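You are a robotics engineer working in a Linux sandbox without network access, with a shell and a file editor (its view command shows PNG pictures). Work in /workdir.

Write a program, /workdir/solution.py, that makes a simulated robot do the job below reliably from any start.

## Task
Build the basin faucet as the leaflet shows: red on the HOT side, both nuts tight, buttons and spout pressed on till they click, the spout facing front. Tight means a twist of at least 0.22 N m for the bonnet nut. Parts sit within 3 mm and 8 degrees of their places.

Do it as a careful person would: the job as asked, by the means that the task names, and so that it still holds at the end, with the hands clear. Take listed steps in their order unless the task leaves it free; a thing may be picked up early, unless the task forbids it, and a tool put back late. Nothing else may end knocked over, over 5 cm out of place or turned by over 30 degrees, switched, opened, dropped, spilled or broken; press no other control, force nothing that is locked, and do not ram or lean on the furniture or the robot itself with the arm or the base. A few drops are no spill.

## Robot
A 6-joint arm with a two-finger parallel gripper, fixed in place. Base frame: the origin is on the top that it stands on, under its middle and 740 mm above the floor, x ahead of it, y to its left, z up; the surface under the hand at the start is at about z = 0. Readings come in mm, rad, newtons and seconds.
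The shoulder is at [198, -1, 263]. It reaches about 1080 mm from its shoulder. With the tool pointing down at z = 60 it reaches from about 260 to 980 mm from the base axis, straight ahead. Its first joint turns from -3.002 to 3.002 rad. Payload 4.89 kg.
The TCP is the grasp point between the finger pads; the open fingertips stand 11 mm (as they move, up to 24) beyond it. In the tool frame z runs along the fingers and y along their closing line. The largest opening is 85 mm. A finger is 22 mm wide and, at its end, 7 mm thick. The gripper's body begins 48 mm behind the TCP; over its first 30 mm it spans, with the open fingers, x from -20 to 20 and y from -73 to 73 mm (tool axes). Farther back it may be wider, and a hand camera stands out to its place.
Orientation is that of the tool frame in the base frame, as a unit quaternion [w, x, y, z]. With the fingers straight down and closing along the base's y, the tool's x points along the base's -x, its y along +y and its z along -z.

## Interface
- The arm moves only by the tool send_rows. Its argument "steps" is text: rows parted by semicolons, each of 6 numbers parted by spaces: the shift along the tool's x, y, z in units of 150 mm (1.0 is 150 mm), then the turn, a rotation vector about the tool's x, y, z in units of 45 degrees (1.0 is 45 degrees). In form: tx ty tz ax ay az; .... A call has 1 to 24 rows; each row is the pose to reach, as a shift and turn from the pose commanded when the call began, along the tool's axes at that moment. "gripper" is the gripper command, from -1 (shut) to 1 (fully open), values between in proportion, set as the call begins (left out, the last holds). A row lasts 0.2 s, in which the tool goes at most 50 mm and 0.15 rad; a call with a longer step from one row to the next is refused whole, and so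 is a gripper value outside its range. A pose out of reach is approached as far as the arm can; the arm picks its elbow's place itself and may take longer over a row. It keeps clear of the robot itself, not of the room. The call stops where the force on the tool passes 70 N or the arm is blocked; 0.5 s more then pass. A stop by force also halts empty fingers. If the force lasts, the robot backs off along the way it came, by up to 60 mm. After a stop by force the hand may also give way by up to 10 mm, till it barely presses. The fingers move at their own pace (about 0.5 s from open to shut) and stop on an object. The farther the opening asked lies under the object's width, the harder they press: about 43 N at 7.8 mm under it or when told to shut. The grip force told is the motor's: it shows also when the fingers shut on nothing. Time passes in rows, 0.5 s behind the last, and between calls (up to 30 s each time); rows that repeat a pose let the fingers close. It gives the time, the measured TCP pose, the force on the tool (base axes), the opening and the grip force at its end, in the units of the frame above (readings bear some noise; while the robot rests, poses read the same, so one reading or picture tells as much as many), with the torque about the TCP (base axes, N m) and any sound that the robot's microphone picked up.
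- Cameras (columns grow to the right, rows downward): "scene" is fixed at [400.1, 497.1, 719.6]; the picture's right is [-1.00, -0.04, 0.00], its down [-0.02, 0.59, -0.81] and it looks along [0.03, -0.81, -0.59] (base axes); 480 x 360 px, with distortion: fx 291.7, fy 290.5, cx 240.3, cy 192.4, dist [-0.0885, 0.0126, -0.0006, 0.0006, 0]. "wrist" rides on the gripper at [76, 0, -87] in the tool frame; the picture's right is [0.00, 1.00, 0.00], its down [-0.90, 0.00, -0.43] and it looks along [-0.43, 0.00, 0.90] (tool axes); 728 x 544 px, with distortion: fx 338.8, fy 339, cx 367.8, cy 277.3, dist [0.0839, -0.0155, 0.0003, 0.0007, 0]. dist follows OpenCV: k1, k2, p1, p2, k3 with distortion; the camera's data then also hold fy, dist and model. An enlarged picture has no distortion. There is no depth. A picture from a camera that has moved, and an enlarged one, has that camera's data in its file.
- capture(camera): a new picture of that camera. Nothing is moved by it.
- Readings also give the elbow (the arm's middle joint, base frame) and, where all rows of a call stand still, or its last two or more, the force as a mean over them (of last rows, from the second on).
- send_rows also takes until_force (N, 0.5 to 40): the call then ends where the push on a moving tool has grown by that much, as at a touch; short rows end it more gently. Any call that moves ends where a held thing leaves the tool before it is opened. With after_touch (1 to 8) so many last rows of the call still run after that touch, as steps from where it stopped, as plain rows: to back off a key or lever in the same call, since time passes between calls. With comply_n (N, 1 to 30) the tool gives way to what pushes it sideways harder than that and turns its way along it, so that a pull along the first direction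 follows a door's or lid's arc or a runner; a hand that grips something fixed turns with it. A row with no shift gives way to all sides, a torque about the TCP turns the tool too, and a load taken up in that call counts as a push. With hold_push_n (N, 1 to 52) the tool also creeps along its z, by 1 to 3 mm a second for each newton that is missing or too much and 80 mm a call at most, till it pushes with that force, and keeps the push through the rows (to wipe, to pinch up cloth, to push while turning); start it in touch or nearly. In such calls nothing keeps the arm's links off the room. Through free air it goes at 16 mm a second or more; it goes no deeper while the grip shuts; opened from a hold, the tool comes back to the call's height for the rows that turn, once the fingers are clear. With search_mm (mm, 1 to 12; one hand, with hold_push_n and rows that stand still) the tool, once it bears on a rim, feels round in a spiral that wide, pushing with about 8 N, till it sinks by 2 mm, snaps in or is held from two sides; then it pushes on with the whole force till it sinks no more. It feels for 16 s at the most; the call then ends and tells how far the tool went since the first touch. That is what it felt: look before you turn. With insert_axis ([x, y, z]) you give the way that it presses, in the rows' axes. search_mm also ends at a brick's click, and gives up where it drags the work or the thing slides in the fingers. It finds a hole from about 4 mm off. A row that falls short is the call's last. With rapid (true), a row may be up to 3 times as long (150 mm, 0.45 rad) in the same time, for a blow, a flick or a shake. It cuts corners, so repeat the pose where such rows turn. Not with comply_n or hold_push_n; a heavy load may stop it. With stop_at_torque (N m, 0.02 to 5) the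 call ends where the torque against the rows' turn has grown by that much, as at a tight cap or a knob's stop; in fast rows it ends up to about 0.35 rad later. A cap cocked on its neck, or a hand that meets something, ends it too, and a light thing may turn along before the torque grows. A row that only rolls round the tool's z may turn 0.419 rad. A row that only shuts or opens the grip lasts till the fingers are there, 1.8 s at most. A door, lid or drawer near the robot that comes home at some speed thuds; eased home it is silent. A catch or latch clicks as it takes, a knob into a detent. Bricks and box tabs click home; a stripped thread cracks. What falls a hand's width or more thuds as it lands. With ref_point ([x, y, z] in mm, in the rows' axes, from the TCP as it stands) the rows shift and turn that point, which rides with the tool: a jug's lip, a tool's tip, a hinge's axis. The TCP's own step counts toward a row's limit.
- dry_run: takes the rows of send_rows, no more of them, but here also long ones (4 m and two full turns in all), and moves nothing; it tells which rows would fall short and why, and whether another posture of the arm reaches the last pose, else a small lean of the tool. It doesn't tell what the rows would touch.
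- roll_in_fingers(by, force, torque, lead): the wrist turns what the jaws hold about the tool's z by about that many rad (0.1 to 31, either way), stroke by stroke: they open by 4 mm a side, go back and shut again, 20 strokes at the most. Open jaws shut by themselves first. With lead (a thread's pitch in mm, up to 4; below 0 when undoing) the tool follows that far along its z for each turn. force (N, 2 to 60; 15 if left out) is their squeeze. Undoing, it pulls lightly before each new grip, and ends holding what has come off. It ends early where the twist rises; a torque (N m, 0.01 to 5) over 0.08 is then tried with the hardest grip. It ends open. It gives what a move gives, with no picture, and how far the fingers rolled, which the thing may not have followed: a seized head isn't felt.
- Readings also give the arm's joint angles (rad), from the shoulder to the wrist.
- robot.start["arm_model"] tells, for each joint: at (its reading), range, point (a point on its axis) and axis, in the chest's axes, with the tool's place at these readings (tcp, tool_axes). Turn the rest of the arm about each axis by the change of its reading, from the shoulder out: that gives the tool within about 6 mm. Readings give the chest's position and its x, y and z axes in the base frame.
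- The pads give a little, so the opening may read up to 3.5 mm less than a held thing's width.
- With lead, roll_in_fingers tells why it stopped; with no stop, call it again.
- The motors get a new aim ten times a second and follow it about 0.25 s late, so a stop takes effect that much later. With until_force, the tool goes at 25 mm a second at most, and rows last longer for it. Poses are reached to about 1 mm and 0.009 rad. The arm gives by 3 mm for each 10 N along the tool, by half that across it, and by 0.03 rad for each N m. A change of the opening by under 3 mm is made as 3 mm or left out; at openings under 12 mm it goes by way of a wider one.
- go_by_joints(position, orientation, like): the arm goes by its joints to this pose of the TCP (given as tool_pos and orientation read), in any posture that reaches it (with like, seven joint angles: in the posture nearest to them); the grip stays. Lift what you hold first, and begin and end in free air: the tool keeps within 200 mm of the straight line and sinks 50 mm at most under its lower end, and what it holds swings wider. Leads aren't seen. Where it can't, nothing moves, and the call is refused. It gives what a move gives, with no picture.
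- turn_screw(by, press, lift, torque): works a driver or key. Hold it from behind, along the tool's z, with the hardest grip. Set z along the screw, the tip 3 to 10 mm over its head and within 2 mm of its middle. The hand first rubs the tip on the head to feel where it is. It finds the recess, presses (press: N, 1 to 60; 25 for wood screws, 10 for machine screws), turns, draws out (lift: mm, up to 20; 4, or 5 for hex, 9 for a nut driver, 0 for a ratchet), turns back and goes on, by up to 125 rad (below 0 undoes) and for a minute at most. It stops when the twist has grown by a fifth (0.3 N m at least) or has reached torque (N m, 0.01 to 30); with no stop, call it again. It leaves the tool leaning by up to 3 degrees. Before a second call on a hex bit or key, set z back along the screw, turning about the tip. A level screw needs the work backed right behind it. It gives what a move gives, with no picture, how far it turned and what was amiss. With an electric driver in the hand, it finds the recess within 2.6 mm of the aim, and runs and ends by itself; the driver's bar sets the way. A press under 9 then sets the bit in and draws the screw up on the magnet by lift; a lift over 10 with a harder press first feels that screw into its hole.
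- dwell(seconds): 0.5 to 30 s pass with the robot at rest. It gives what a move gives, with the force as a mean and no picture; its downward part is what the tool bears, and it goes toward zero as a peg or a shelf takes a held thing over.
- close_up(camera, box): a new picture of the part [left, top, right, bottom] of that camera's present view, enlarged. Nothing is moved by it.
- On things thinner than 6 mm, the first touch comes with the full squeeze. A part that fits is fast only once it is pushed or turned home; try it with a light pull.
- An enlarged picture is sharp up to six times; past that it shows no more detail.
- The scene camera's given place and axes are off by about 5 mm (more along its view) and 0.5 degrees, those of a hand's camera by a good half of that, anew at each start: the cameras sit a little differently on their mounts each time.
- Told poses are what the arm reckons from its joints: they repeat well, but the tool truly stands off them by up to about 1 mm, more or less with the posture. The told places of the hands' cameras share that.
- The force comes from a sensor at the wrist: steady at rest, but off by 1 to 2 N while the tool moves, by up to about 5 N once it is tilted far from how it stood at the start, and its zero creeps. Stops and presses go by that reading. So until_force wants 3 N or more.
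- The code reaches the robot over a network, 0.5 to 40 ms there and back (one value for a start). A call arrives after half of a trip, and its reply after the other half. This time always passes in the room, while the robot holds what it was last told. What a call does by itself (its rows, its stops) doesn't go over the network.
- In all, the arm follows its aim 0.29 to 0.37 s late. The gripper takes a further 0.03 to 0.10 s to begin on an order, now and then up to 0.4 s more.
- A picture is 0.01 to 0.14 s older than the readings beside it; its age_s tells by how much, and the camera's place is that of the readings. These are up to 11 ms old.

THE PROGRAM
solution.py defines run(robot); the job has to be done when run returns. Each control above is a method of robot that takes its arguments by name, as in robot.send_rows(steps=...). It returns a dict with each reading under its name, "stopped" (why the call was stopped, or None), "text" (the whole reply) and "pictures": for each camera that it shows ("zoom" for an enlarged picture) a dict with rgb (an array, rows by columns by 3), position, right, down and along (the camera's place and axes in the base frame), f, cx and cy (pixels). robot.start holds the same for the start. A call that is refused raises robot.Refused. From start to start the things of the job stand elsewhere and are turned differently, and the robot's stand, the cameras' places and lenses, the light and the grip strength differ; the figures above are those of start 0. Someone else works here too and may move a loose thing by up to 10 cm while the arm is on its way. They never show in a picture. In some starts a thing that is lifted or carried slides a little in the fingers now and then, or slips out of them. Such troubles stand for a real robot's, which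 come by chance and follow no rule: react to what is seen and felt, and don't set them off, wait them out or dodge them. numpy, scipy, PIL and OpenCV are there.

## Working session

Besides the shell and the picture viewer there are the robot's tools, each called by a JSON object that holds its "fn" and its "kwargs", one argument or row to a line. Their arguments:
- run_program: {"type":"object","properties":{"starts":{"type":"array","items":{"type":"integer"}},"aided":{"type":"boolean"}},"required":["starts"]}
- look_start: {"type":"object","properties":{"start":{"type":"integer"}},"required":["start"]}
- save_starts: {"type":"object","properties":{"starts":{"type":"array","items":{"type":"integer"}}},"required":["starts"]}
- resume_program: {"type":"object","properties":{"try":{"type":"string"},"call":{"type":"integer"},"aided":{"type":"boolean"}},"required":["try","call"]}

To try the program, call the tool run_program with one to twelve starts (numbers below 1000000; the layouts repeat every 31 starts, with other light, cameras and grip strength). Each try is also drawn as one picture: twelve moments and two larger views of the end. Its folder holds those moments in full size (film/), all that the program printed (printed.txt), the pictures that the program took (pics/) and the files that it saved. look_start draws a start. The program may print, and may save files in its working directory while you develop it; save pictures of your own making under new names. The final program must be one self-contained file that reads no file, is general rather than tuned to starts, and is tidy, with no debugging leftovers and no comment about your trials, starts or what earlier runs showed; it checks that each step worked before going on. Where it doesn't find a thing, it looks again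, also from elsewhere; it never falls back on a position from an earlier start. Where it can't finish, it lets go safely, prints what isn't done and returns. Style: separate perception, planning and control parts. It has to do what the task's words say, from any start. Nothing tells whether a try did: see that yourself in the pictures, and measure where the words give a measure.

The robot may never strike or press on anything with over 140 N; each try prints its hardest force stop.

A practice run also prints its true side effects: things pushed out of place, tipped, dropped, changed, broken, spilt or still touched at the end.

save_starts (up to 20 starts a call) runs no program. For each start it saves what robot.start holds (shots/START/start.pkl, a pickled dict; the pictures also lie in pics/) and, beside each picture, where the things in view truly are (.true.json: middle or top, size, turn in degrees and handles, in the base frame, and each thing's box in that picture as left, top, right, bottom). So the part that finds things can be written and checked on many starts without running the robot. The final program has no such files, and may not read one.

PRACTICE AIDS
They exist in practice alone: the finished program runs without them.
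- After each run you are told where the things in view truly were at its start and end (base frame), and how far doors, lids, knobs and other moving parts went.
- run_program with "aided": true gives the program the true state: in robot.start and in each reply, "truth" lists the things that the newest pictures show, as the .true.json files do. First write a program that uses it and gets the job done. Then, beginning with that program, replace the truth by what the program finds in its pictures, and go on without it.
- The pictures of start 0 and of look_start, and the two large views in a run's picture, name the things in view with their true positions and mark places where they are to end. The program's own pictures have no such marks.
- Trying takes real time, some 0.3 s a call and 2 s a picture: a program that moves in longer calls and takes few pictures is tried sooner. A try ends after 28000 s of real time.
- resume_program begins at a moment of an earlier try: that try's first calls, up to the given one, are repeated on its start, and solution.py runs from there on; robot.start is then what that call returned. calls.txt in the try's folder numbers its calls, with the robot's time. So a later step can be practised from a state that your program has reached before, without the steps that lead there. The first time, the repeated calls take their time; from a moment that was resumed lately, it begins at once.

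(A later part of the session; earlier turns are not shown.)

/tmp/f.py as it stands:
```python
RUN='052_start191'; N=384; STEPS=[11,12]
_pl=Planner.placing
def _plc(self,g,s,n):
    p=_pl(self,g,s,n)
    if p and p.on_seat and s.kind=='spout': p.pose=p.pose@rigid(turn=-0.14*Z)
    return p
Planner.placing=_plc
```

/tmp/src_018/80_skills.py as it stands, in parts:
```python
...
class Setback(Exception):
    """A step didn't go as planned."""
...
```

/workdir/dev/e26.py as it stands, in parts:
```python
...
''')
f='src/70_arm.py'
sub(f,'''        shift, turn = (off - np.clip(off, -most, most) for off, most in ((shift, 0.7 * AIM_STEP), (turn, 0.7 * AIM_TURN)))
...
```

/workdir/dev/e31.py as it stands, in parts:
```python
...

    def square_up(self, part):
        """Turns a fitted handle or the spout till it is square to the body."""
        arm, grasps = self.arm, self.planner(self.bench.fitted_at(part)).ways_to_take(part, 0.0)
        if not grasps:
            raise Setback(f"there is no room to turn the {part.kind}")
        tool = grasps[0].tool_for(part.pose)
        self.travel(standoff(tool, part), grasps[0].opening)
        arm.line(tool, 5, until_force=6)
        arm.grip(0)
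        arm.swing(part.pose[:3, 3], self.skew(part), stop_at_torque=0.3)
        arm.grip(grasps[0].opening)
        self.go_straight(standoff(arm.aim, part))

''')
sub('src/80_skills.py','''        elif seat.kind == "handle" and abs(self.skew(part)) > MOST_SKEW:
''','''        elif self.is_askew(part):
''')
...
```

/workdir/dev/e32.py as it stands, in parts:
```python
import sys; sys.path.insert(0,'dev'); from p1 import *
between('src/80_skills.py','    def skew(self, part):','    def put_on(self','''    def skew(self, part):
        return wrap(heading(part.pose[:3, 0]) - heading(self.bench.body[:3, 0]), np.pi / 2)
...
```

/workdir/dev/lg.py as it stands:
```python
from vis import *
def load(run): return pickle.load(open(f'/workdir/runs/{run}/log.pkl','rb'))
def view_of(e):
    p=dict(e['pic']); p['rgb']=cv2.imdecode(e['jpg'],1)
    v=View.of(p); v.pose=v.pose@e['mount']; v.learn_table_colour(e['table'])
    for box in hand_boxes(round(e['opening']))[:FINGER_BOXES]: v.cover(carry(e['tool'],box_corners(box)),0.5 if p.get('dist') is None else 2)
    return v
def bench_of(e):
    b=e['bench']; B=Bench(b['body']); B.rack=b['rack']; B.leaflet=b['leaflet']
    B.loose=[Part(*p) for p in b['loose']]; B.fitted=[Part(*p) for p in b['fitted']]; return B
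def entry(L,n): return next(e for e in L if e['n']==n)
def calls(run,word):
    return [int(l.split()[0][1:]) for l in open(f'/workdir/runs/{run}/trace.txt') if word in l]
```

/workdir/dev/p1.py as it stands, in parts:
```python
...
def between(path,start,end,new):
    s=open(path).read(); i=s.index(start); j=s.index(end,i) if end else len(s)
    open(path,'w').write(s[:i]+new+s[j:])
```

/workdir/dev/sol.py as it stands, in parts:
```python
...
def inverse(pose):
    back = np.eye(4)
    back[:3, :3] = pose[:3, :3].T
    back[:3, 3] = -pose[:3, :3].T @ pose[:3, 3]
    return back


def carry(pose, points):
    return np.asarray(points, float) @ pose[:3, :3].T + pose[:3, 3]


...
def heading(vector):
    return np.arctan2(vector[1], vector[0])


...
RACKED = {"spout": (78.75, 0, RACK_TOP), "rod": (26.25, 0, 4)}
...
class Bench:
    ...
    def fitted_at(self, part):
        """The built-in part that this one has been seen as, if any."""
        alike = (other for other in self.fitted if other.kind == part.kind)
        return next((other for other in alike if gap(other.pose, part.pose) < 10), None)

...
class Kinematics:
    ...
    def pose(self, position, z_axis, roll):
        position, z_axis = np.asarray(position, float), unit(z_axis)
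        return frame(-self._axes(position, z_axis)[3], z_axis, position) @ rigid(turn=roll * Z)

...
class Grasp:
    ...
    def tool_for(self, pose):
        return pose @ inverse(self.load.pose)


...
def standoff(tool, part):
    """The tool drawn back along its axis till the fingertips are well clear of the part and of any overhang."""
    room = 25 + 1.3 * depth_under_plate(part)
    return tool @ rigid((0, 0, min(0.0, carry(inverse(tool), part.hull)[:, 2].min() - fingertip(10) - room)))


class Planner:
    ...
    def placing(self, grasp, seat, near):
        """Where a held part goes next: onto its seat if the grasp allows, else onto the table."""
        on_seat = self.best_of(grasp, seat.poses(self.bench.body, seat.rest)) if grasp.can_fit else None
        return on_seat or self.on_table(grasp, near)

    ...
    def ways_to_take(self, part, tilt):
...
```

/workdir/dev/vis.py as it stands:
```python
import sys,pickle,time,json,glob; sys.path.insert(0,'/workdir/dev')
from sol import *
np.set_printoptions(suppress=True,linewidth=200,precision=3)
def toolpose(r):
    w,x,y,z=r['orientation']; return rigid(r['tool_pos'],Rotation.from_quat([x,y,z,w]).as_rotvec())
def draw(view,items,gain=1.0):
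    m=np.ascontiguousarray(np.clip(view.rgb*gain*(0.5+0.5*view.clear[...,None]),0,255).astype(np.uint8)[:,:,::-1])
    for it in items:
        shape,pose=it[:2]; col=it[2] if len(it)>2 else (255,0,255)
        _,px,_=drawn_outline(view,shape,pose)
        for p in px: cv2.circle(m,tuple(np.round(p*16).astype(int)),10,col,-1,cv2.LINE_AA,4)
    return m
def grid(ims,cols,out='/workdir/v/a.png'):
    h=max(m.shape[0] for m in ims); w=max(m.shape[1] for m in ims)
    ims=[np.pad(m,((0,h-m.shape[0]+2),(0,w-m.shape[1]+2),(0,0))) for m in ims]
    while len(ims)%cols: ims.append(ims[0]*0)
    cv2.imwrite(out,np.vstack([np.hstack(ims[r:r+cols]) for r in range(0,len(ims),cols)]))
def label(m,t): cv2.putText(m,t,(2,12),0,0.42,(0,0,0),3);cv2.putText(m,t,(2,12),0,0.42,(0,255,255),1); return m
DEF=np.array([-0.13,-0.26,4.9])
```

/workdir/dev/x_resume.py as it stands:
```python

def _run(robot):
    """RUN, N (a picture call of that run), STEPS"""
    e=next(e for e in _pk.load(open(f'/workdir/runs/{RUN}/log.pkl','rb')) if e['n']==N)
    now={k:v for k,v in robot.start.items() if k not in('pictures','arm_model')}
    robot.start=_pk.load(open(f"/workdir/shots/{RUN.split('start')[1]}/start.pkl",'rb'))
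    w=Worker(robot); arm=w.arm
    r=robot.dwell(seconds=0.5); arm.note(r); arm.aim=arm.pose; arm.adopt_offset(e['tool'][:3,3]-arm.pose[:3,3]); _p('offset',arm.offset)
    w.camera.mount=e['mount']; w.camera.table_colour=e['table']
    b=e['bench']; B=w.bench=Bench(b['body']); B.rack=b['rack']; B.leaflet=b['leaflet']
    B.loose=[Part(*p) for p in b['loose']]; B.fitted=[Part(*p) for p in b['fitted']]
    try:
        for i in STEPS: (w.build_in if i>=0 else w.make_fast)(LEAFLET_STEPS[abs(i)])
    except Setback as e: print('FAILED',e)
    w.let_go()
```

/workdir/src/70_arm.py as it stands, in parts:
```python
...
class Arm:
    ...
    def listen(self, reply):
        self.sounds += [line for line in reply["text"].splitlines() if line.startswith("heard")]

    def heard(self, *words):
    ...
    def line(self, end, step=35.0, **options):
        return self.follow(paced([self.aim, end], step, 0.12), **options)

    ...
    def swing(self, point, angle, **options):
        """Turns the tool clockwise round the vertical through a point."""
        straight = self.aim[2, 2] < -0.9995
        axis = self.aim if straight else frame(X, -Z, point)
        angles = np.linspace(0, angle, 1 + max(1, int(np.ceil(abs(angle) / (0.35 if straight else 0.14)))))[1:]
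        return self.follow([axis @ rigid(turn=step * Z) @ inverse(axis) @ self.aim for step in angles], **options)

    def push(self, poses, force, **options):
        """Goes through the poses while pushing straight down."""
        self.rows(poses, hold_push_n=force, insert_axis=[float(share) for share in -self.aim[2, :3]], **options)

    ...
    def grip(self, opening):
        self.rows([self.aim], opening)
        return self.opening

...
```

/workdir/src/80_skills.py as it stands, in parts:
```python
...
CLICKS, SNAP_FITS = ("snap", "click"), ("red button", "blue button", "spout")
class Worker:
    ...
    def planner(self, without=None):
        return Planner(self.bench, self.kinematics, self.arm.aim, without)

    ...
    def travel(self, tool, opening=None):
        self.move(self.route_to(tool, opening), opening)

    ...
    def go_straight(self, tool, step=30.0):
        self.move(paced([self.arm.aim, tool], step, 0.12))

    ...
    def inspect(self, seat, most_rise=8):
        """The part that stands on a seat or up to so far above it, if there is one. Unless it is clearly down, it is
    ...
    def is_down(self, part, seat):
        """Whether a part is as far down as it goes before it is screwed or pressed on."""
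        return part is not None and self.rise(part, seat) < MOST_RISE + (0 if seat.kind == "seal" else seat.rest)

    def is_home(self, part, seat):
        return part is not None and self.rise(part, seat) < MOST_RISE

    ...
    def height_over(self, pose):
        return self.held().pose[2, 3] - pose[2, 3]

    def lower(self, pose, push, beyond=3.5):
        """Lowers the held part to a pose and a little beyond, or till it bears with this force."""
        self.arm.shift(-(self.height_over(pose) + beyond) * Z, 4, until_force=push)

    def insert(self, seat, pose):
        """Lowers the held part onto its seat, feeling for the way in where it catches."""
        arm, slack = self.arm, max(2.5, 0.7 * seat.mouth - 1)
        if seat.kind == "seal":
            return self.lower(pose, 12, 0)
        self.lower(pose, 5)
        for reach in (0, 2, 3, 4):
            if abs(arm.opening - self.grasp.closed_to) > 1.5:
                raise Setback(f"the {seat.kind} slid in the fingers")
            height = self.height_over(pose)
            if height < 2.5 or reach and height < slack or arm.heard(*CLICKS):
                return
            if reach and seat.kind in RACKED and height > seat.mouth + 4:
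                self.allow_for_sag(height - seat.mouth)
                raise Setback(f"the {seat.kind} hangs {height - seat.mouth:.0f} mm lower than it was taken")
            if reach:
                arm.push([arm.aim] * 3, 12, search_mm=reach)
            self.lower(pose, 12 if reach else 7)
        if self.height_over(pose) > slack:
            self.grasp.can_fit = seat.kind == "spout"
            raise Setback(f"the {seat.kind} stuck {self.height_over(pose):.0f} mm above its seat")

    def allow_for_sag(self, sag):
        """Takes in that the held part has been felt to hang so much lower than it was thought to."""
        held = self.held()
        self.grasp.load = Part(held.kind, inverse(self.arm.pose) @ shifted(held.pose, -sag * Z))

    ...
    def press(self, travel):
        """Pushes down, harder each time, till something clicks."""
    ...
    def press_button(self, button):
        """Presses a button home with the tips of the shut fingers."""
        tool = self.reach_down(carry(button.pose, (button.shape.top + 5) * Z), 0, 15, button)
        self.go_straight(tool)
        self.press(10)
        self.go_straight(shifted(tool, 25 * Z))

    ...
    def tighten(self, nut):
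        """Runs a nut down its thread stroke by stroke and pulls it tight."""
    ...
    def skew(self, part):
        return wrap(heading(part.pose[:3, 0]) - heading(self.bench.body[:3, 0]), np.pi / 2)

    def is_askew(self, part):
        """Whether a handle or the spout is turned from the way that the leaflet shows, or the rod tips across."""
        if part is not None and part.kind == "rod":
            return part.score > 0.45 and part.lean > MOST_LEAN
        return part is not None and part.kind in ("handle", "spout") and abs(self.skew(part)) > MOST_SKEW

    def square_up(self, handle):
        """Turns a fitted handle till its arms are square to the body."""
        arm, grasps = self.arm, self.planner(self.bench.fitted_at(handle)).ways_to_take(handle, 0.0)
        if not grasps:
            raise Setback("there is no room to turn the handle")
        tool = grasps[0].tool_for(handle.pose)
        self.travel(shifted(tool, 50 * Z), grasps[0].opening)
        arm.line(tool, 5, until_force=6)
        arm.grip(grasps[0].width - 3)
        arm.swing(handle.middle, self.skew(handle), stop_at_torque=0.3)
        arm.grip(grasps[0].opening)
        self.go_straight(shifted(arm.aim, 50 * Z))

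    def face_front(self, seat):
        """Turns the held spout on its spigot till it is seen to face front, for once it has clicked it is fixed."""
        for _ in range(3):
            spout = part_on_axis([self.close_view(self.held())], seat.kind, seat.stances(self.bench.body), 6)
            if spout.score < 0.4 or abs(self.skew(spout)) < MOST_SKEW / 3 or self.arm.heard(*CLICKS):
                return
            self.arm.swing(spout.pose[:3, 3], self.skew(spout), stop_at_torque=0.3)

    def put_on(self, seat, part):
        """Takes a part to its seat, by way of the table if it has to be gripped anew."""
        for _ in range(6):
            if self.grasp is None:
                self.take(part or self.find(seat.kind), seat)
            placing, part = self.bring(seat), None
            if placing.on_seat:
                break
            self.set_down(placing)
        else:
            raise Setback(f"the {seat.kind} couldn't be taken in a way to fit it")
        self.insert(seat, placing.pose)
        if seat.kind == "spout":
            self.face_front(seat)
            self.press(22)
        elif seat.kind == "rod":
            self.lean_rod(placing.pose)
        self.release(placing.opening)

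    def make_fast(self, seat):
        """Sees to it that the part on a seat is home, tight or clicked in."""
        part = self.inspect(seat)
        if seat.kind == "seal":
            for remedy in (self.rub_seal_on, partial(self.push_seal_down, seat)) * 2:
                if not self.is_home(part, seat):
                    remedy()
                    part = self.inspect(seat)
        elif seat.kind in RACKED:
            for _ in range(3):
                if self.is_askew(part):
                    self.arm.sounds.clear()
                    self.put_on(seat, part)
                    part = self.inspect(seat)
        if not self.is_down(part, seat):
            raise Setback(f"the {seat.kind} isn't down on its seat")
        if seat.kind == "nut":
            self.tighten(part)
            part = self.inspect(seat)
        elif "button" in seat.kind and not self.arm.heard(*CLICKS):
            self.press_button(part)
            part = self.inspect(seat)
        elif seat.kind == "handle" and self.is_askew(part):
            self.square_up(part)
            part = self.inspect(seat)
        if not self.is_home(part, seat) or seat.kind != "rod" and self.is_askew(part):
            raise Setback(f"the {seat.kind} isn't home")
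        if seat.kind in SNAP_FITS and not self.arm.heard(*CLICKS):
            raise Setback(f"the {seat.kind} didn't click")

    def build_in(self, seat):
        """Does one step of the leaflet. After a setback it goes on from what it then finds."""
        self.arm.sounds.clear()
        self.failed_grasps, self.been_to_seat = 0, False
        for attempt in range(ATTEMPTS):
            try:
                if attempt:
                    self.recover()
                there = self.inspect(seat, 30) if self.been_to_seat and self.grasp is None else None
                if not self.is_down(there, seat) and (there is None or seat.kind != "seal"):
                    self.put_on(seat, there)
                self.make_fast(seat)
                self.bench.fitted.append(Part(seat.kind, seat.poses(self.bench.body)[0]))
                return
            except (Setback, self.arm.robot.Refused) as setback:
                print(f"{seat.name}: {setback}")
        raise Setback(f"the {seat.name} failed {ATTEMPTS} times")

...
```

```bash
cd /workdir/dev; cat > t37.py <<'E'
from lg import *
import sys
for run,a,b in (('057_start191',10,36),('052_start191',394,420),('056_start191',1,25)):
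    L=load(run)
    for e in L:
        if a<=e['n']<=b:
            t=[t for t in e['truth'] or [] if t['name']=='swan spout']
            print(run,e['n'],'tool',carry(inverse(e['bench']['body']),e['tool'][:3,3]).round(1),round(np.degrees(heading(e['tool'][:3,0])),1),[(x['centre'],x['yaw'],x['tilt'],x['foot_top_z']) for x in t])
L=load('057_start191')
ims=[cv2.resize(cv2.imdecode(entry(L,n)['jpg'],1)[:,:,::-1],(728,544)) for n in (19,27,29,33)]
cv2.imwrite('/workdir/v/a.png',np.vstack([np.hstack(ims[:2]),np.hstack(ims[2:])]))
E
python3 t37.py
```

```text
057_start191 11 tool [-137.2  100.2  225.7] 79.6 [([583.0, -389.0, 98.0], -11.0, 3, [18.0, 178.0])]
057_start191 15 tool [-139.1   96.6  140.9] 79.6 [([583.0, -389.0, 98.0], -11.0, 3, [18.0, 178.0])]
057_start191 19 tool [  0.3  -8.7 264.1] -97.3 [([455.0, -217.0, 223.0], 172.0, 0, [145.0, 300.0])]
057_start191 27 tool [ -1.2 -10.6 178.2] -97.2 [([454.0, -215.0, 137.0], 175.0, 1, [60.0, 215.0])]
057_start191 29 tool [ -1.1 -10.6 178.2] -88.5 [([449.0, -215.0, 137.0], -177.0, 1, [59.0, 215.0])]
057_start191 33 tool [ -0.4  -9.3 263.3] -88.5 [([448.0, -215.0, 137.0], -176.0, 0, [59.0, 214.0])]
057_start191 35 tool [-192.6   98.4  198. ] -81.6 [([448.0, -215.0, 137.0], -176.0, 0, [59.0, 214.0])]
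057_start191 36 tool [-192.6   98.4  198. ] -81.6 [([448.0, -215.0, 137.0], -176.0, 0, [59.0, 214.0])]
052_start191 394 tool [-137.6  100.4  225.1] 79.4 [([583.0, -389.0, 98.0], -11.0, 3, [18.0, 178.0])]
052_start191 398 tool [-138.9   97.   139.9] 79.5 [([583.0, -389.0, 98.0], -11.0, 3, [18.0, 177.0])]
052_start191 402 tool [  0.5  -8.5 263. ] -89.5 [([450.0, -217.0, 223.0], 180.0, 0, [145.0, 300.0])]
052_start191 413 tool [ -1.4  -7.5 262.6] -89.7 [([447.0, -215.0, 137.0], -175.0, 0, [59.0, 214.0])]
052_start191 415 tool [  0.5 -44.5 277.8] -157.0 [([447.0, -215.0, 137.0], -175.0, 0, [59.0, 214.0])]
052_start191 417 tool [  0.2 -44.4 277.6] 134.2 [([447.0, -215.0, 137.0], -175.0, 0, [59.0, 214.0])]
052_start191 419 tool [  0.8 -43.9 277.4] 19.1 [([447.0, -215.0, 137.0], -175.0, 0, [59.0, 214.0])]
056_start191 3 tool [ -0.4 -44.4 277.1] 19.1 [([447.0, -215.0, 137.0], -175.0, 0, [59.0, 214.0])]
056_start191 7 tool [ -0.9 -10.3 262.8] -84.0 [([447.0, -215.0, 137.0], -175.0, 0, [59.0, 214.0])]
056_start191 11 tool [  0.4  -9.5 178.2] -85.1 [([447.0, -215.0, 137.0], -175.0, 0, [59.0, 214.0])]
056_start191 14 tool [  0.7  -9.3 263.8] -89.7 [([449.0, -215.0, 222.0], -180.0, 1, [145.0, 300.0])]
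056_start191 17 tool [  0.4  -9.4 179.3] -89.2 [([449.0, -215.0, 138.0], -179.0, 0, [60.0, 215.0])]
056_start191 22 tool [  1.  -10.  263.4] -89.2 [([449.0, -215.0, 137.0], -179.0, 0, [59.0, 214.0])]
```

View /workdir/v/a.png

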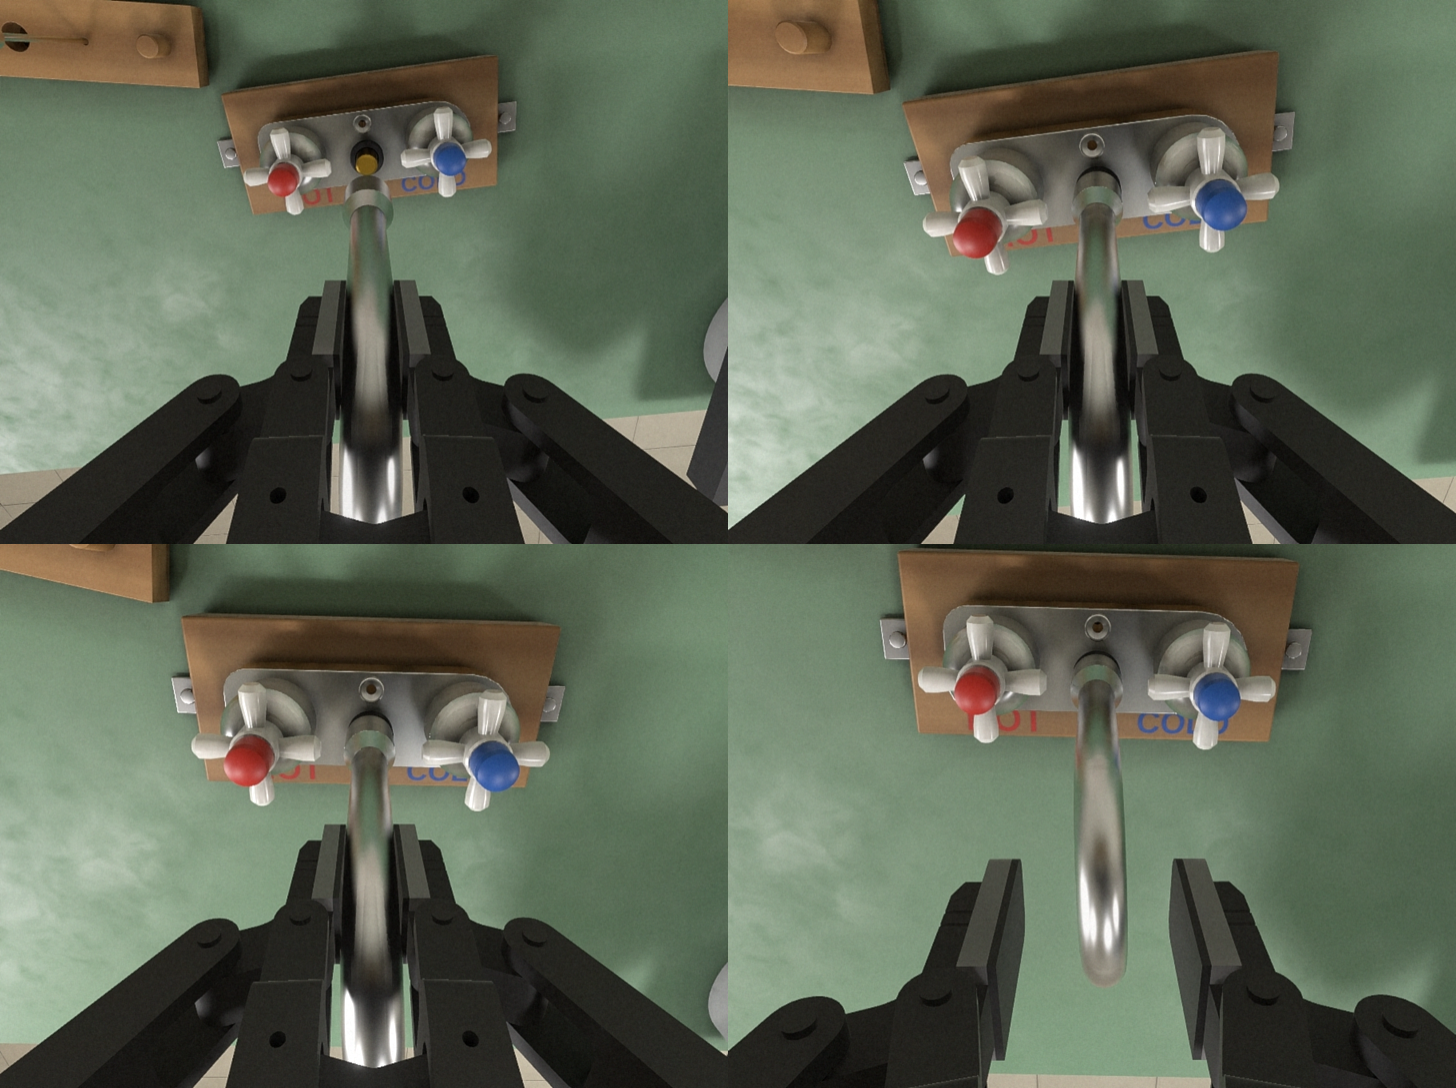

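```bash
cd /workdir; cat > dev/e33.py <<'E'
import sys; sys.path.insert(0,'dev'); from p1 import *
between('src/80_skills.py','    def square_up(self, handle):','    def put_on(self','''    def square_up(self, part):
        """Turns a fitted handle or the still loose spout till it is square to the body, and presses the spout on."""
        arm, grasps = self.arm, self.planner(self.bench.fitted_at(part)).ways_to_take(part, 0.0)
        if not grasps:
            raise Setback(f"there is no room to turn the {part.kind}")
        tool = grasps[0].tool_for(part.pose)
        self.travel(standoff(tool, part), grasps[0].opening)
        arm.line(tool, 5, until_force=6)
        arm.grip(0 if part.kind == "spout" else grasps[0].width - 3)
        arm.swing(part.pose[:3, 3], self.skew(part), stop_at_torque=0.3)
        if part.kind == "spout":
            self.press(22)
        arm.grip(grasps[0].opening)
        self.go_straight(standoff(arm.aim, part))

''')
sub('src/80_skills.py','''        """Takes a part to its seat, by way of the table if it has to be gripped anew."""
''','''        """Takes a part to its seat, by way of the table if it has to be gripped anew. Feeling for the way in may turn
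        the spout in the fingers, so after that it is left loose to be looked at."""
''')
sub('src/80_skills.py','''        self.insert(seat, placing.pose)
        if seat.kind == "spout":
            self.face_front(seat)
            self.press(22)
''','''        went_straight_in = self.insert(seat, placing.pose)
        if seat.kind == "spout" and went_straight_in:
            self.press(22)
''')
between('src/80_skills.py','    def insert(self, seat, pose):','    def allow_for_sag','''    def insert(self, seat, pose):
        """Lowers the held part onto its seat, feeling for the way in where it catches; tells whether it didn't."""
        arm, slack = self.arm, max(2.5, 0.7 * seat.mouth - 1)
        if seat.kind == "seal":
            self.lower(pose, 12, 0)
            return True
        self.lower(pose, 5)
        for reach in (0, 2, 3, 4):
            if abs(arm.opening - self.grasp.closed_to) > 1.5:
                raise Setback(f"the {seat.kind} slid in the fingers")
            height = self.height_over(pose)
            if height < 2.5 or reach and height < slack or arm.heard(*CLICKS):
                return reach <= 2
            if reach and seat.kind in RACKED and height > seat.mouth + 4:
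                self.allow_for_sag(height - seat.mouth)
                raise Setback(f"the {seat.kind} hangs {height - seat.mouth:.0f} mm lower than it was taken")
            if reach:
                arm.push([arm.aim] * 3, 12, search_mm=reach)
            self.lower(pose, 12 if reach else 7)
        if self.height_over(pose) > slack:
            self.grasp.can_fit = seat.kind == "spout"
            raise Setback(f"the {seat.kind} stuck {self.height_over(pose):.0f} mm above its seat")
        return False

''')
between('src/80_skills.py','    def make_fast(self, seat):','    def build_in','''    def make_fast(self, seat):
        """Sees to it that the part on a seat is home, square, and tight or clicked in."""
        kind, part, clicked = seat.kind, self.inspect(seat), partial(self.arm.heard, *CLICKS)
        if kind == "seal":
            for remedy in (self.rub_seal_on, partial(self.push_seal_down, seat)) * 2:
                if not self.is_home(part, seat):
                    remedy()
                    part = self.inspect(seat)
        for _ in range(3):
            if (kind == "rod" or kind == "spout" and clicked()) and self.is_askew(part):
                self.put_on(seat, part)
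                part = self.inspect(seat)
        if not self.is_down(part, seat):
            raise Setback(f"the {kind} isn't down on its seat")
        if kind == "nut":
            self.tighten(part)
            part = self.inspect(seat)
        elif "button" in kind and not clicked():
            self.press_button(part)
            part = self.inspect(seat)
        elif kind == "spout" and not clicked() or kind == "handle" and self.is_askew(part):
            self.square_up(part)
            part = self.inspect(seat)
        if not self.is_home(part, seat) or kind != "rod" and self.is_askew(part):
            raise Setback(f"the {kind} isn't home")
        if kind in SNAP_FITS and not clicked():
            raise Setback(f"the {kind} didn't click")

''')
sub('src/70_arm.py','''        self.sounds += [line for line in reply["text"].splitlines() if line.startswith("heard")]
''','''        """Notes the sounds. The pop of a part that is pulled off cancels its click."""
        heard = [line for line in reply["text"].splitlines() if line.startswith("heard")]
        self.sounds = [] if any("pop" in line for line in heard) else self.sounds + heard
''')
E
python3 dev/e33.py; dev/mk.sh dev/dbg.py /tmp/f.py dev/x_resume.py; cat runs/0[45]*/trace.txt | grep -o "heard: [a-z, ]*" | sort | uniq -c
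```

```text
      1 heard: pop
    169 heard: snap 
      8 heard: thud
      3 heard: thud 
      1 heard: thud, thud
```

{"fn": "resume_program", "kwargs": {
  "try": "052_start191",
  "call": 384,
  "aided": true
}}

```text
start 191: the program ran to its end; ended at 2433 s after 342 calls; force stops 0; side effects: none; picture: runs/058_start191/film.png
truly, at the start (base frame, mm): valve cartridge middle [376.0, -353.0, 37.0], turned 149.0 degrees; trim cover middle [223.0, -347.0, 17.0], turned 77.0 degrees; cross handle middle [374.0, -155.0, 9.0], turned 150.0 degrees; valve cartridge middle [939.0, -183.0, 37.0], turned 109.0 degrees; trim cover middle [112.0, -462.0, 17.0], turned -9.0 degrees; cross handle middle [260.0, -566.0, 9.0], turned 80.0 degrees; spout seal middle [610.0, -283.0, 5.0], turned 67.0 degrees; lift rod middle [643.0, -357.0, 63.0], turned 169.0 degrees; bonnet nut middle [656.0, -217.0, 7.0], turned 16.0 degrees; bonnet nut middle [761.0, -220.0, 7.0], turned -169.0 degrees; swan spout middle [583.0, -389.0, 98.0], turned -11.0 degrees; valve rack middle [669.0, -362.0, 22.0], turned 169.0 degrees
truly, at the end (base frame, mm): trim cover middle [502.0, -260.0, 67.0], turned 107.0 degrees; cross handle middle [398.0, -260.0, 93.0], turned -179.0 degrees; trim cover middle [398.0, -261.0, 67.0], turned 21.0 degrees; cross handle middle [502.0, -260.0, 93.0], turned 90.0 degrees; spout seal middle [450.0, -254.0, 55.0], turned 125.0 degrees; lift rod middle [639.0, -340.0, 63.0], turned 133.0 degrees; index button middle [502.0, -260.0, 110.0], turned -161.0 degrees; index button middle [398.0, -260.0, 110.0], turned -12.0 degrees; swan spout middle [488.0, -246.0, 137.0], turned 101.0 degrees; valve rack middle [662.0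, -354.0, 22.0], turned 143.0 degrees; leaflet middle [542.0, -593.0, 133.0], turned -178.0 degrees
spout: the arm stopped on its way (stopped in row 4: the held thing left the tool; the commanded pose is now the measured one)
spout: the spout is no longer where it was
spout: the fingers met something on their way to the spout
spout: the spout is no longer where it was
spout: the fingers met something on their way to the spout
spout: the fingers met something on their way to the spout
spout: the fingers met something on their way to the spout
spout: the fingers met something on their way to the spout
spout: the fingers met something on their way to the spout
spout: the fingers met something on their way to the spout
spout: the fingers met something on their way to the spout
spout: the fingers met something on their way to the spout
FAILED the spout failed 12 times
```

```bash
cd /workdir; d=$(ls -d runs/* | tail -1); echo $d; cut -c1-200 $d/trace.txt | grep -v truth | sed -n '/bring spout/,/build_in spout/p' ; cat $d/printed.txt
```

```text
runs/058_start191
[104 903s] bring spout -> Placing(c0.2 o34 seat1 [ 0. -6. 59.]) (3.7s)
[105 908s]    send 24 {'until_force': 5} [ 10.8  -5.2 161.8] j6 -1.3 F [-1.4, -0.3, -0.3] Mz -0.01 w 16.0 g 36.8 stopped in row 19: touch
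[106 908s]    send 8 {'until_force': 7} [ 11.2  -5.6 161.3] j6 -1.302 F [-0.9, -0.4, -2.3] Mz 0.03 w 16.0 g 36.8 stopped in row 3: touch
[107 928s]    send 3 {'hold_push_n': 12, 'search_mm': 2} [ 11.3  -6.3 143.6] j6 -1.279 F [-2.4, -1.8, 6.3] Mz -0.03 w 16.0 g 36.9 the tool went since the first touch: [0.4, 0.7, -0.1]
[108 929s]    send 4 {'until_force': 12} [ 11.8  -5.3 142.7] j6 -1.307 F [-2.8, -1.5, -7.0] Mz -0.06 w 16.0 g 36.5 heard: snap | stopped in row 4: touch
[109 930s]    send 1 {'gripper': -0.2} [ 11.8  -5.2 142.6] j6 -1.307 F [-0.7, 0.2, -1.9] Mz -0.03 w 34.0 g 0.0 
[112 935s] part_on_axis  -> spout@[ 0.3 -5.9 60.9] lean0.2 q0.33 (3.0s)
[114 941s] part_on_axis  -> spout@[ 0.  -6.  59.4] lean0.2 q0.29 (6.2s)
[116 952s] part_on_axis  -> spout@[-0.  -5.9 59. ] lean0.1 q0.33 (8.8s)
[118 964s] part_on_axis  -> spout@[ 0.3 -6.3 60.8] lean0.3 q0.33 (12.4s)
[118 964s] inspect spout -> spout@[ 0.3 -6.3 60.8] lean0.3 q0.33 (30.8s)
[118 964s] skew spout@[ 0.3 -6.3 60.8] lean0.3 q0.33 -> -0.42 
[118 964s] grasps spout@[ 0.3 -6.3 60.8] lean0.3 q0.33 spout -> [Grasp(c0.7 o34 w16 fit1 tilt0 [  3.     0.   118.07]), Grasp(c2.2 o34 w16 fit1 tilt0 [ -3.     0.   118.07])] 
[121 984s]    send 1 {'gripper': -0.2} [ -1.6  -7.7 264.9] j6 -2.021 F [0.1, -0.7, -0.6] Mz 0.04 w 34.0 g 0.1 
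[122 984s] pinpoint  -> spout@[-0.2 -5.9 60.8] lean0.3 q0.28 
[123 985s]    send 2  [ -2.2  -6.8 265. ] j6 -2.023 F [-0.2, -0.1, -1.1] Mz 0.01 w 34.0 g 0.0 
[124 987s]    send 19 {'until_force': 6} [ -2.2  -7.  232.7] j6 -2.023 F [0.4, 0.1, 0.0] Mz 0.01 w 34.0 g 0.0 stopped in row 9: touch
[125 989s] SETBACK the fingers met something on their way to the spout
[127 990s] part_on_axis  -> spout@[-0.3 -5.9 59.2] lean0.6 q0.29 (10.6s)
[129 1004s] part_on_axis  -> spout@[-0.1 -5.8 59.9] lean0.2 q0.31 (19.3s)
[131 1027s] part_on_axis  -> spout@[ 0.2 -5.9 60.9] lean0.4 q0.33 (30.4s)
[133 1060s] part_on_axis  -> spout@[ 0.2 -5.9 60.9] lean0.4 q0.33 (38.1s)
[133 1060s] inspect spout 30 -> spout@[ 0.2 -5.9 60.9] lean0.4 q0.33 (98.8s)
[135 1092s] part_on_axis  -> spout@[-0.2 -6.  60.2] lean0.5 q0.31 (2.7s)
[138 1102s] part_on_axis  -> spout@[ 0.2 -5.4 60.9] lean0.5 q0.32 (5.7s)
[140 1112s] part_on_axis  -> spout@[ 0.2 -5.5 61.1] lean0.2 q0.32 (9.2s)
[143 1128s] part_on_axis  -> spout@[ 0.2 -5.5 61.1] lean0.2 q0.32 (12.3s)
[143 1128s] inspect spout -> spout@[ 0.2 -5.5 61.1] lean0.2 q0.32 (30.3s)
[143 1128s] skew spout@[ 0.2 -5.5 61.1] lean0.2 q0.32 -> -0.43 
[143 1128s] grasps spout@[ 0.2 -5.5 61.1] lean0.2 q0.32 spout -> [Grasp(c0.2 o34 w16 fit1 tilt0 [  3.     0.   118.07]), Grasp(c2.8 o34 w16 fit1 tilt0 [ -3.     0.   118.07])] 
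[147 1148s] pinpoint  -> spout@[ 0.2 -6.  61.1] lean0.2 q0.18 
[147 1148s] SETBACK the spout is no longer where it was
[149 1150s] part_on_axis  -> spout@[ 0.2 -6.1 59.9] lean0.3 q0.29 (9.8s)
[151 1164s] part_on_axis  -> spout@[-0.  -5.9 59.6] lean0.3 q0.28 (17.4s)
[153 1186s] part_on_axis  -> spout@[-0.2 -5.9 59.1] lean0.4 q0.29 (27.6s)
[156 1221s] part_on_axis  -> spout@[-0.1 -5.9 60.3] lean0.1 q0.34 (37.0s)
[156 1221s] inspect spout 30 -> spout@[-0.1 -5.9 60.3] lean0.1 q0.34 (92.2s)
[157 1252s]    send 2 {'gripper': 0.41} [  0.1 -44.4 276.8] j6 -1.204 F [-0.3, 0.0, -1.0] Mz 0.0 w 60.0 g 0.2 
[158 1252s] part_on_axis  -> spout@[ 0.2 -5.9 61.4] lean0.4 q0.34 (2.9s)
[160 1258s] part_on_axis  -> spout@[-0.1 -5.9 59.8] lean0.2 q0.31 (6.5s)
[162 1270s] part_on_axis  -> spout@[-0.4 -5.8 58.8] lean0.2 q0.33 (9.8s)
[164 1284s] part_on_axis  -> spout@[ 0.  -6.  59.6] lean0.4 q0.34 (13.4s)
[164 1284s] inspect spout -> spout@[ 0.  -6.  59.6] lean0.4 q0.34 (33.0s)
[164 1284s] skew spout@[ 0.  -6.  59.6] lean0.4 q0.34 -> -0.28 
[164 1284s] grasps spout@[ 0.  -6.  59.6] lean0.4 q0.34 spout -> [Grasp(c0.9 o34 w16 fit1 tilt0 [  3.     0.   118.07]), Grasp(c2.4 o34 w16 fit1 tilt0 [ -3.     0.   118.07])] 
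[168 1307s] pinpoint  -> spout@[-0.3 -6.  59.6] lean0.4 q0.31 
[169 1308s]    send 2  [ -0.4  -9.8 263.1] j6 -2.157 F [0.3, -0.1, -1.4] Mz 0.01 w 34.0 g 0.0 
[170 1310s]    send 19 {'until_force': 6} [ -0.9  -9.3 232.9] j6 -2.157 F [0.2, 0.0, 0.2] Mz 0.0 w 34.0 g 0.6 stopped in row 9: touch
[171 1312s] SETBACK the fingers met something on their way to the spout
[173 1313s] part_on_axis  -> spout@[-0.1 -6.1 58.9] lean0.4 q0.29 (11.3s)
[175 1328s] part_on_axis  -> spout@[ 0.1 -5.9 58.8] lean0.5 q0.30 (20.5s)
[177 1351s] part_on_axis  -> spout@[ 0.1 -5.7 58.9] lean0.2 q0.33 (29.4s)
[179 1384s] part_on_axis  -> spout@[ 0.1 -5.7 58.9] lean0.2 q0.33 (36.7s)
[179 1384s] inspect spout 30 -> spout@[ 0.1 -5.7 58.9] lean0.2 q0.33 (98.1s)
[181 1416s] part_on_axis  -> spout@[-0.3 -5.9 60.3] lean0.3 q0.31 (2.7s)
[184 1426s] part_on_axis  -> spout@[ 0.1 -5.9 62.2] lean0.2 q0.31 (5.3s)
[186 1436s] part_on_axis  -> spout@[-0.1 -5.9 60.1] lean0.2 q0.33 (8.1s)
[189 1451s] part_on_axis  -> spout@[-0.1 -5.9 60.1] lean0.2 q0.33 (11.4s)
[189 1451s] inspect spout -> spout@[-0.1 -5.9 60.1] lean0.2 q0.33 (27.9s)
[189 1451s] skew spout@[-0.1 -5.9 60.1] lean0.2 q0.33 -> -0.37 
[189 1451s] grasps spout@[-0.1 -5.9 60.1] lean0.2 q0.33 spout -> [Grasp(c0.2 o34 w16 fit1 tilt0 [  3.     0.   118.07]), Grasp(c2.8 o34 w16 fit1 tilt0 [ -3.     0.   118.07])] 
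[193 1470s] pinpoint  -> spout@[ -3.1 -11.1  60.1] lean0.2 q0.20 
[194 1472s]    send 2  [ -0.6  -9.3 263.9] j6 1.079 F [-0.3, 0.5, -0.6] Mz 0.02 w 34.0 g 0.1 
[195 1474s]    send 19 {'until_force': 6} [ -1.5  -8.8 233.1] j6 1.079 F [0.2, -0.6, -0.3] Mz -0.02 w 34.0 g 0.3 stopped in row 9: touch
[196 1475s] SETBACK the fingers met something on their way to the spout
[198 1477s] part_on_axis  -> spout@[-0.3 -5.8 59.4] lean0.4 q0.33 (9.7s)
[200 1489s] part_on_axis  -> spout@[-0.3 -6.1 60.6] lean0.3 q0.31 (18.0s)
[202 1512s] part_on_axis  -> spout@[-0.1 -5.7 59.5] lean0.4 q0.34 (28.5s)
[204 1544s] part_on_axis  -> spout@[ 0.1 -6.  61.1] lean0.1 q0.35 (36.3s)
[204 1544s] inspect spout 30 -> spout@[ 0.1 -6.  61.1] lean0.1 q0.35 (92.8s)
[205 1574s]    send 2 {'gripper': 0.41} [  0.1 -44.7 276.7] j6 -1.203 F [0.6, -0.4, -1.3] Mz 0.03 w 60.0 g 0.1 
[206 1574s] part_on_axis  -> spout@[ 0.3 -6.  62.4] lean0.3 q0.34 (2.5s)
[208 1580s] part_on_axis  -> spout@[-0.1 -6.  60.5] lean0.2 q0.31 (6.5s)
[210 1592s] part_on_axis  -> spout@[-0.  -6.  60.7] lean0.1 q0.33 (8.3s)
[212 1605s] part_on_axis  -> spout@[-0.  -6.1 60.1] lean0.4 q0.33 (11.1s)
[212 1605s] inspect spout -> spout@[-0.  -6.1 60.1] lean0.4 q0.33 (28.8s)
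[212 1605s] skew spout@[-0.  -6.1 60.1] lean0.4 q0.33 -> -0.27 
[212 1605s] grasps spout@[-0.  -6.1 60.1] lean0.4 q0.33 spout -> [Grasp(c0.9 o34 w16 fit1 tilt0 [  3.     0.   118.07]), Grasp(c2.4 o34 w16 fit1 tilt0 [ -3.     0.   118.07])] 
[216 1625s] pinpoint  -> spout@[-0.1 -5.7 60.1] lean0.4 q0.28 
[217 1626s]    send 2  [ -0.4  -9.3 264. ] j6 -2.161 F [-0.3, -0.1, -0.7] Mz 0.02 w 34.0 g 0.0 
[218 1628s]    send 19 {'until_force': 6} [ -0.7  -8.8 232.9] j6 -2.161 F [0.0, -1.0, -0.2] Mz 0.01 w 34.0 g 0.3 stopped in row 9: touch
[219 1629s] SETBACK the fingers met something on their way to the spout
[221 1631s] part_on_axis  -> spout@[ 0.1 -6.3 58.2] lean1.6 q0.32 (9.8s)
[223 1644s] part_on_axis  -> spout@[ 0.  -5.6 60.4] lean0.2 q0.31 (18.5s)
[225 1666s] part_on_axis  -> spout@[ 0.2 -5.9 60.1] lean0.4 q0.33 (26.8s)
[227 1696s] part_on_axis  -> spout@[ 0.2 -5.9 60.1] lean0.4 q0.33 (36.7s)
[227 1696s] inspect spout 30 -> spout@[ 0.2 -5.9 60.1] lean0.4 q0.33 (92.1s)
[229 1728s] part_on_axis  -> spout@[-0.3 -6.2 60.9] lean0.2 q0.32 (2.5s)
[232 1738s] part_on_axis  -> spout@[ 0.1 -5.9 61.5] lean0.3 q0.32 (5.7s)
[234 1748s] part_on_axis  -> spout@[ 0.1 -5.9 62.1] lean0.1 q0.34 (8.4s)
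[237 1763s] part_on_axis  -> spout@[ 0.1 -5.9 62.1] lean0.1 q0.34 (12.7s)
[237 1763s] inspect spout -> spout@[ 0.1 -5.9 62.1] lean0.1 q0.34 (29.7s)
[237 1763s] skew spout@[ 0.1 -5.9 62.1] lean0.1 q0.34 -> -0.37 
[237 1763s] grasps spout@[ 0.1 -5.9 62.1] lean0.1 q0.34 spout -> [Grasp(c0.0 o34 w16 fit1 tilt0 [  3.     0.   118.07]), Grasp(c2.8 o34 w16 fit1 tilt0 [ -3.     0.   118.07])] 
[241 1784s] pinpoint  -> spout@[-1.2 -8.8 62.1] lean0.1 q0.22 
[242 1785s]    send 2  [ -1.1  -8.5 265.5] j6 1.065 F [0.7, -0.4, -0.4] Mz -0.01 w 34.0 g 0.1 
[243 1788s]    send 19 {'until_force': 6} [ -1.7  -8.3 233.1] j6 1.065 F [0.7, -0.5, 0.5] Mz -0.02 w 34.0 g 0.3 stopped in row 9: touch
[244 1789s] SETBACK the fingers met something on their way to the spout
[246 1790s] part_on_axis  -> spout@[-0.1 -6.1 63.7] lean0.1 q0.31 (10.2s)
[248 1804s] part_on_axis  -> spout@[-0.5 -6.2 64. ] lean0.4 q0.29 (18.9s)
[250 1827s] part_on_axis  -> spout@[-0.3 -5.5 58.7] lean0.4 q0.34 (26.9s)
[252 1857s] part_on_axis  -> spout@[-0.2 -5.8 59.7] lean0.4 q0.35 (36.0s)
[252 1857s] inspect spout 30 -> spout@[-0.2 -5.8 59.7] lean0.4 q0.35 (92.4s)
[253 1888s]    send 2 {'gripper': 0.41} [  0.2 -44.8 276.9] j6 -1.203 F [1.0, 0.3, -0.9] Mz 0.0 w 60.0 g 0.0 
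[254 1888s] part_on_axis  -> spout@[ 0.4 -5.9 62.5] lean0.2 q0.34 (2.6s)
[256 1894s] part_on_axis  -> spout@[-0.2 -5.9 62.7] lean0.2 q0.30 (6.3s)
[258 1905s] part_on_axis  -> spout@[-0.1 -5.8 59.7] lean0.4 q0.34 (9.5s)
[260 1919s] part_on_axis  -> spout@[-0.  -5.8 59.8] lean0.5 q0.33 (11.6s)
[260 1919s] inspect spout -> spout@[-0.  -5.8 59.8] lean0.5 q0.33 (30.4s)
[260 1919s] skew spout@[-0.  -5.8 59.8] lean0.5 q0.33 -> -0.27 
[260 1919s] grasps spout@[-0.  -5.8 59.8] lean0.5 q0.33 spout -> [Grasp(c1.0 o34 w16 fit1 tilt0 [  3.     0.   118.07]), Grasp(c2.4 o34 w16 fit1 tilt0 [ -3.     0.   118.07])] 
[264 1940s] pinpoint  -> spout@[-0.6 -5.7 59.8] lean0.5 q0.28 
[265 1941s]    send 2  [ -0.6  -9.5 263.6] j6 -2.166 F [0.7, -0.3, -0.6] Mz 0.01 w 34.0 g 0.0 
[266 1943s]    send 19 {'until_force': 6} [ -1.2  -8.8 232.8] j6 -2.166 F [0.5, 0.3, 0.5] Mz 0.01 w 34.0 g 0.2 stopped in row 9: touch
[267 1945s] SETBACK the fingers met something on their way to the spout
[269 1946s] part_on_axis  -> spout@[-0.1 -5.9 58.1] lean1.3 q0.29 (9.7s)
[271 1959s] part_on_axis  -> spout@[-0.  -5.8 59.6] lean0.3 q0.32 (19.5s)
[273 1982s] part_on_axis  -> spout@[-0.2 -5.9 59.7] lean0.1 q0.34 (29.0s)
[275 2014s] part_on_axis  -> spout@[-0.2 -5.9 59.7] lean0.1 q0.34 (37.5s)
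[275 2014s] inspect spout 30 -> spout@[-0.2 -5.9 59.7] lean0.1 q0.34 (96.0s)
[277 2046s] part_on_axis  -> spout@[ 0.1 -5.8 59.2] lean0.4 q0.32 (2.9s)
[280 2056s] part_on_axis  -> spout@[ 0.1 -5.9 64.2] lean0.2 q0.30 (5.8s)
[282 2066s] part_on_axis  -> spout@[ 0.  -5.9 60.4] lean0.2 q0.33 (8.9s)
[285 2082s] part_on_axis  -> spout@[ 0.  -5.9 60.4] lean0.2 q0.33 (13.0s)
[285 2082s] inspect spout -> spout@[ 0.  -5.9 60.4] lean0.2 q0.33 (30.9s)
[285 2082s] skew spout@[ 0.  -5.9 60.4] lean0.2 q0.33 -> -0.37 
[285 2082s] grasps spout@[ 0.  -5.9 60.4] lean0.2 q0.33 spout -> [Grasp(c0.2 o34 w16 fit1 tilt0 [  3.     0.   118.07]), Grasp(c2.8 o34 w16 fit1 tilt0 [ -3.     0.   118.07])] 
[289 2103s] pinpoint  -> spout@[-0.6 -6.6 60.4] lean0.2 q0.25 
[290 2105s]    send 2  [ -1.2  -8.8 264. ] j6 1.068 F [1.2, -0.7, -0.8] Mz 0.01 w 34.0 g 0.1 
[291 2107s]    send 19 {'until_force': 6} [ -2.   -8.4 233.2] j6 1.068 F [2.2, -0.6, 0.9] Mz 0.0 w 34.0 g 0.0 stopped in row 9: touch
[292 2108s] SETBACK the fingers met something on their way to the spout
[294 2110s] part_on_axis  -> spout@[-0.1 -5.9 61. ] lean0.4 q0.30 (10.7s)
[296 2124s] part_on_axis  -> spout@[-0.1 -5.9 60.1] lean0.4 q0.30 (20.8s)
[298 2149s] part_on_axis  -> spout@[-0.1 -5.8 59.4] lean0.3 q0.33 (28.8s)
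[300 2181s] part_on_axis  -> spout@[-0.2 -5.6 60.1] lean0.2 q0.35 (34.2s)
[300 2181s] inspect spout 30 -> spout@[-0.2 -5.6 60.1] lean0.2 q0.35 (94.9s)
[301 2212s]    send 2 {'gripper': 0.41} [  0.2 -44.6 276.9] j6 -1.197 F [0.9, 0.2, -0.8] Mz 0.0 w 60.0 g 0.0 
[302 2212s] part_on_axis  -> spout@[ 0.1 -5.6 61. ] lean0.3 q0.35 (2.8s)
[304 2218s] part_on_axis  -> spout@[-0.  -5.6 60.2] lean0.2 q0.31 (6.7s)
[306 2230s] part_on_axis  -> spout@[-0.2 -5.6 59.3] lean0.2 q0.34 (8.9s)
[308 2243s] part_on_axis  -> spout@[-0.3 -5.9 60.2] lean0.3 q0.33 (13.2s)
[308 2243s] inspect spout -> spout@[-0.3 -5.9 60.2] lean0.3 q0.33 (32.0s)
[308 2243s] skew spout@[-0.3 -5.9 60.2] lean0.3 q0.33 -> -0.27 
[308 2243s] grasps spout@[-0.3 -5.9 60.2] lean0.3 q0.33 spout -> [Grasp(c1.0 o34 w16 fit1 tilt0 [  3.     0.   118.07]), Grasp(c2.4 o34 w16 fit1 tilt0 [ -3.     0.   118.07])] 
[312 2265s] pinpoint  -> spout@[-0.4 -5.6 60.2] lean0.3 q0.30 
[313 2267s]    send 2  [ -0.4  -9.6 263.8] j6 -2.169 F [0.7, -0.3, -1.6] Mz 0.01 w 34.0 g 0.2 
[314 2269s]    send 19 {'until_force': 6} [ -1.1  -8.7 232.7] j6 -2.169 F [0.1, 0.4, 0.6] Mz 0.0 w 34.0 g 0.0 stopped in row 9: touch
[315 2270s] SETBACK the fingers met something on their way to the spout
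[317 2272s] part_on_axis  -> spout@[-0.  -6.2 58.2] lean0.6 q0.32 (10.1s)
[319 2285s] part_on_axis  -> spout@[ 0.1 -5.7 60.2] lean0.5 q0.31 (17.8s)
[321 2306s] part_on_axis  -> spout@[-0.4 -5.6 59.2] lean0.4 q0.33 (28.6s)
[323 2338s] part_on_axis  -> spout@[-0.4 -5.6 59.2] lean0.4 q0.33 (40.0s)
[323 2338s] inspect spout 30 -> spout@[-0.4 -5.6 59.2] lean0.4 q0.33 (96.9s)
[325 2370s] part_on_axis  -> spout@[ 0.  -5.8 59.3] lean0.6 q0.32 (2.7s)
[328 2380s] part_on_axis  -> spout@[-0.1 -5.9 59.7] lean0.3 q0.33 (5.4s)
[330 2390s] part_on_axis  -> spout@[ 0. -6. 60.] lean0.2 q0.32 (8.3s)
[333 2405s] part_on_axis  -> spout@[ 0. -6. 60.] lean0.2 q0.32 (12.2s)
[333 2405s] inspect spout -> spout@[ 0. -6. 60.] lean0.2 q0.32 (29.0s)
[333 2405s] skew spout@[ 0. -6. 60.] lean0.2 q0.32 -> -0.42 
[333 2405s] grasps spout@[ 0. -6. 60.] lean0.2 q0.32 spout -> [Grasp(c0.2 o34 w16 fit1 tilt0 [  3.     0.   118.07]), Grasp(c2.8 o34 w16 fit1 tilt0 [ -3.     0.   118.07])] 
[337 2425s] pinpoint  -> spout@[ 0.3 -5.6 60. ] lean0.2 q0.24 
[338 2427s]    send 2  [ -1.6  -8.9 263.7] j6 1.129 F [-0.2, 0.6, -0.2] Mz -0.01 w 34.0 g 0.0 
[339 2429s]    send 19 {'until_force': 6} [ -2.1  -8.6 233.1] j6 1.129 F [0.9, -0.1, -0.2] Mz 0.01 w 34.4 g 0.6 stopped in row 9: touch
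[340 2430s] SETBACK the fingers met something on their way to the spout
[340 2430s] SETBACK the spout failed 12 times
spout: the arm stopped on its way (stopped in row 4: the held thing left the tool; the commanded pose is now the measured one)
spout: the spout is no longer where it was
spout: the fingers met something on their way to the spout
spout: the spout is no longer where it was
spout: the fingers met something on their way to the spout
spout: the fingers met something on their way to the spout
spout: the fingers met something on their way to the spout
spout: the fingers met something on their way to the spout
spout: the fingers met something on their way to the spout
spout: the fingers met something on their way to the spout
spout: the fingers met something on their way to the spout
spout: the fingers met something on their way to the spout
FAILED the spout failed 12 times
```

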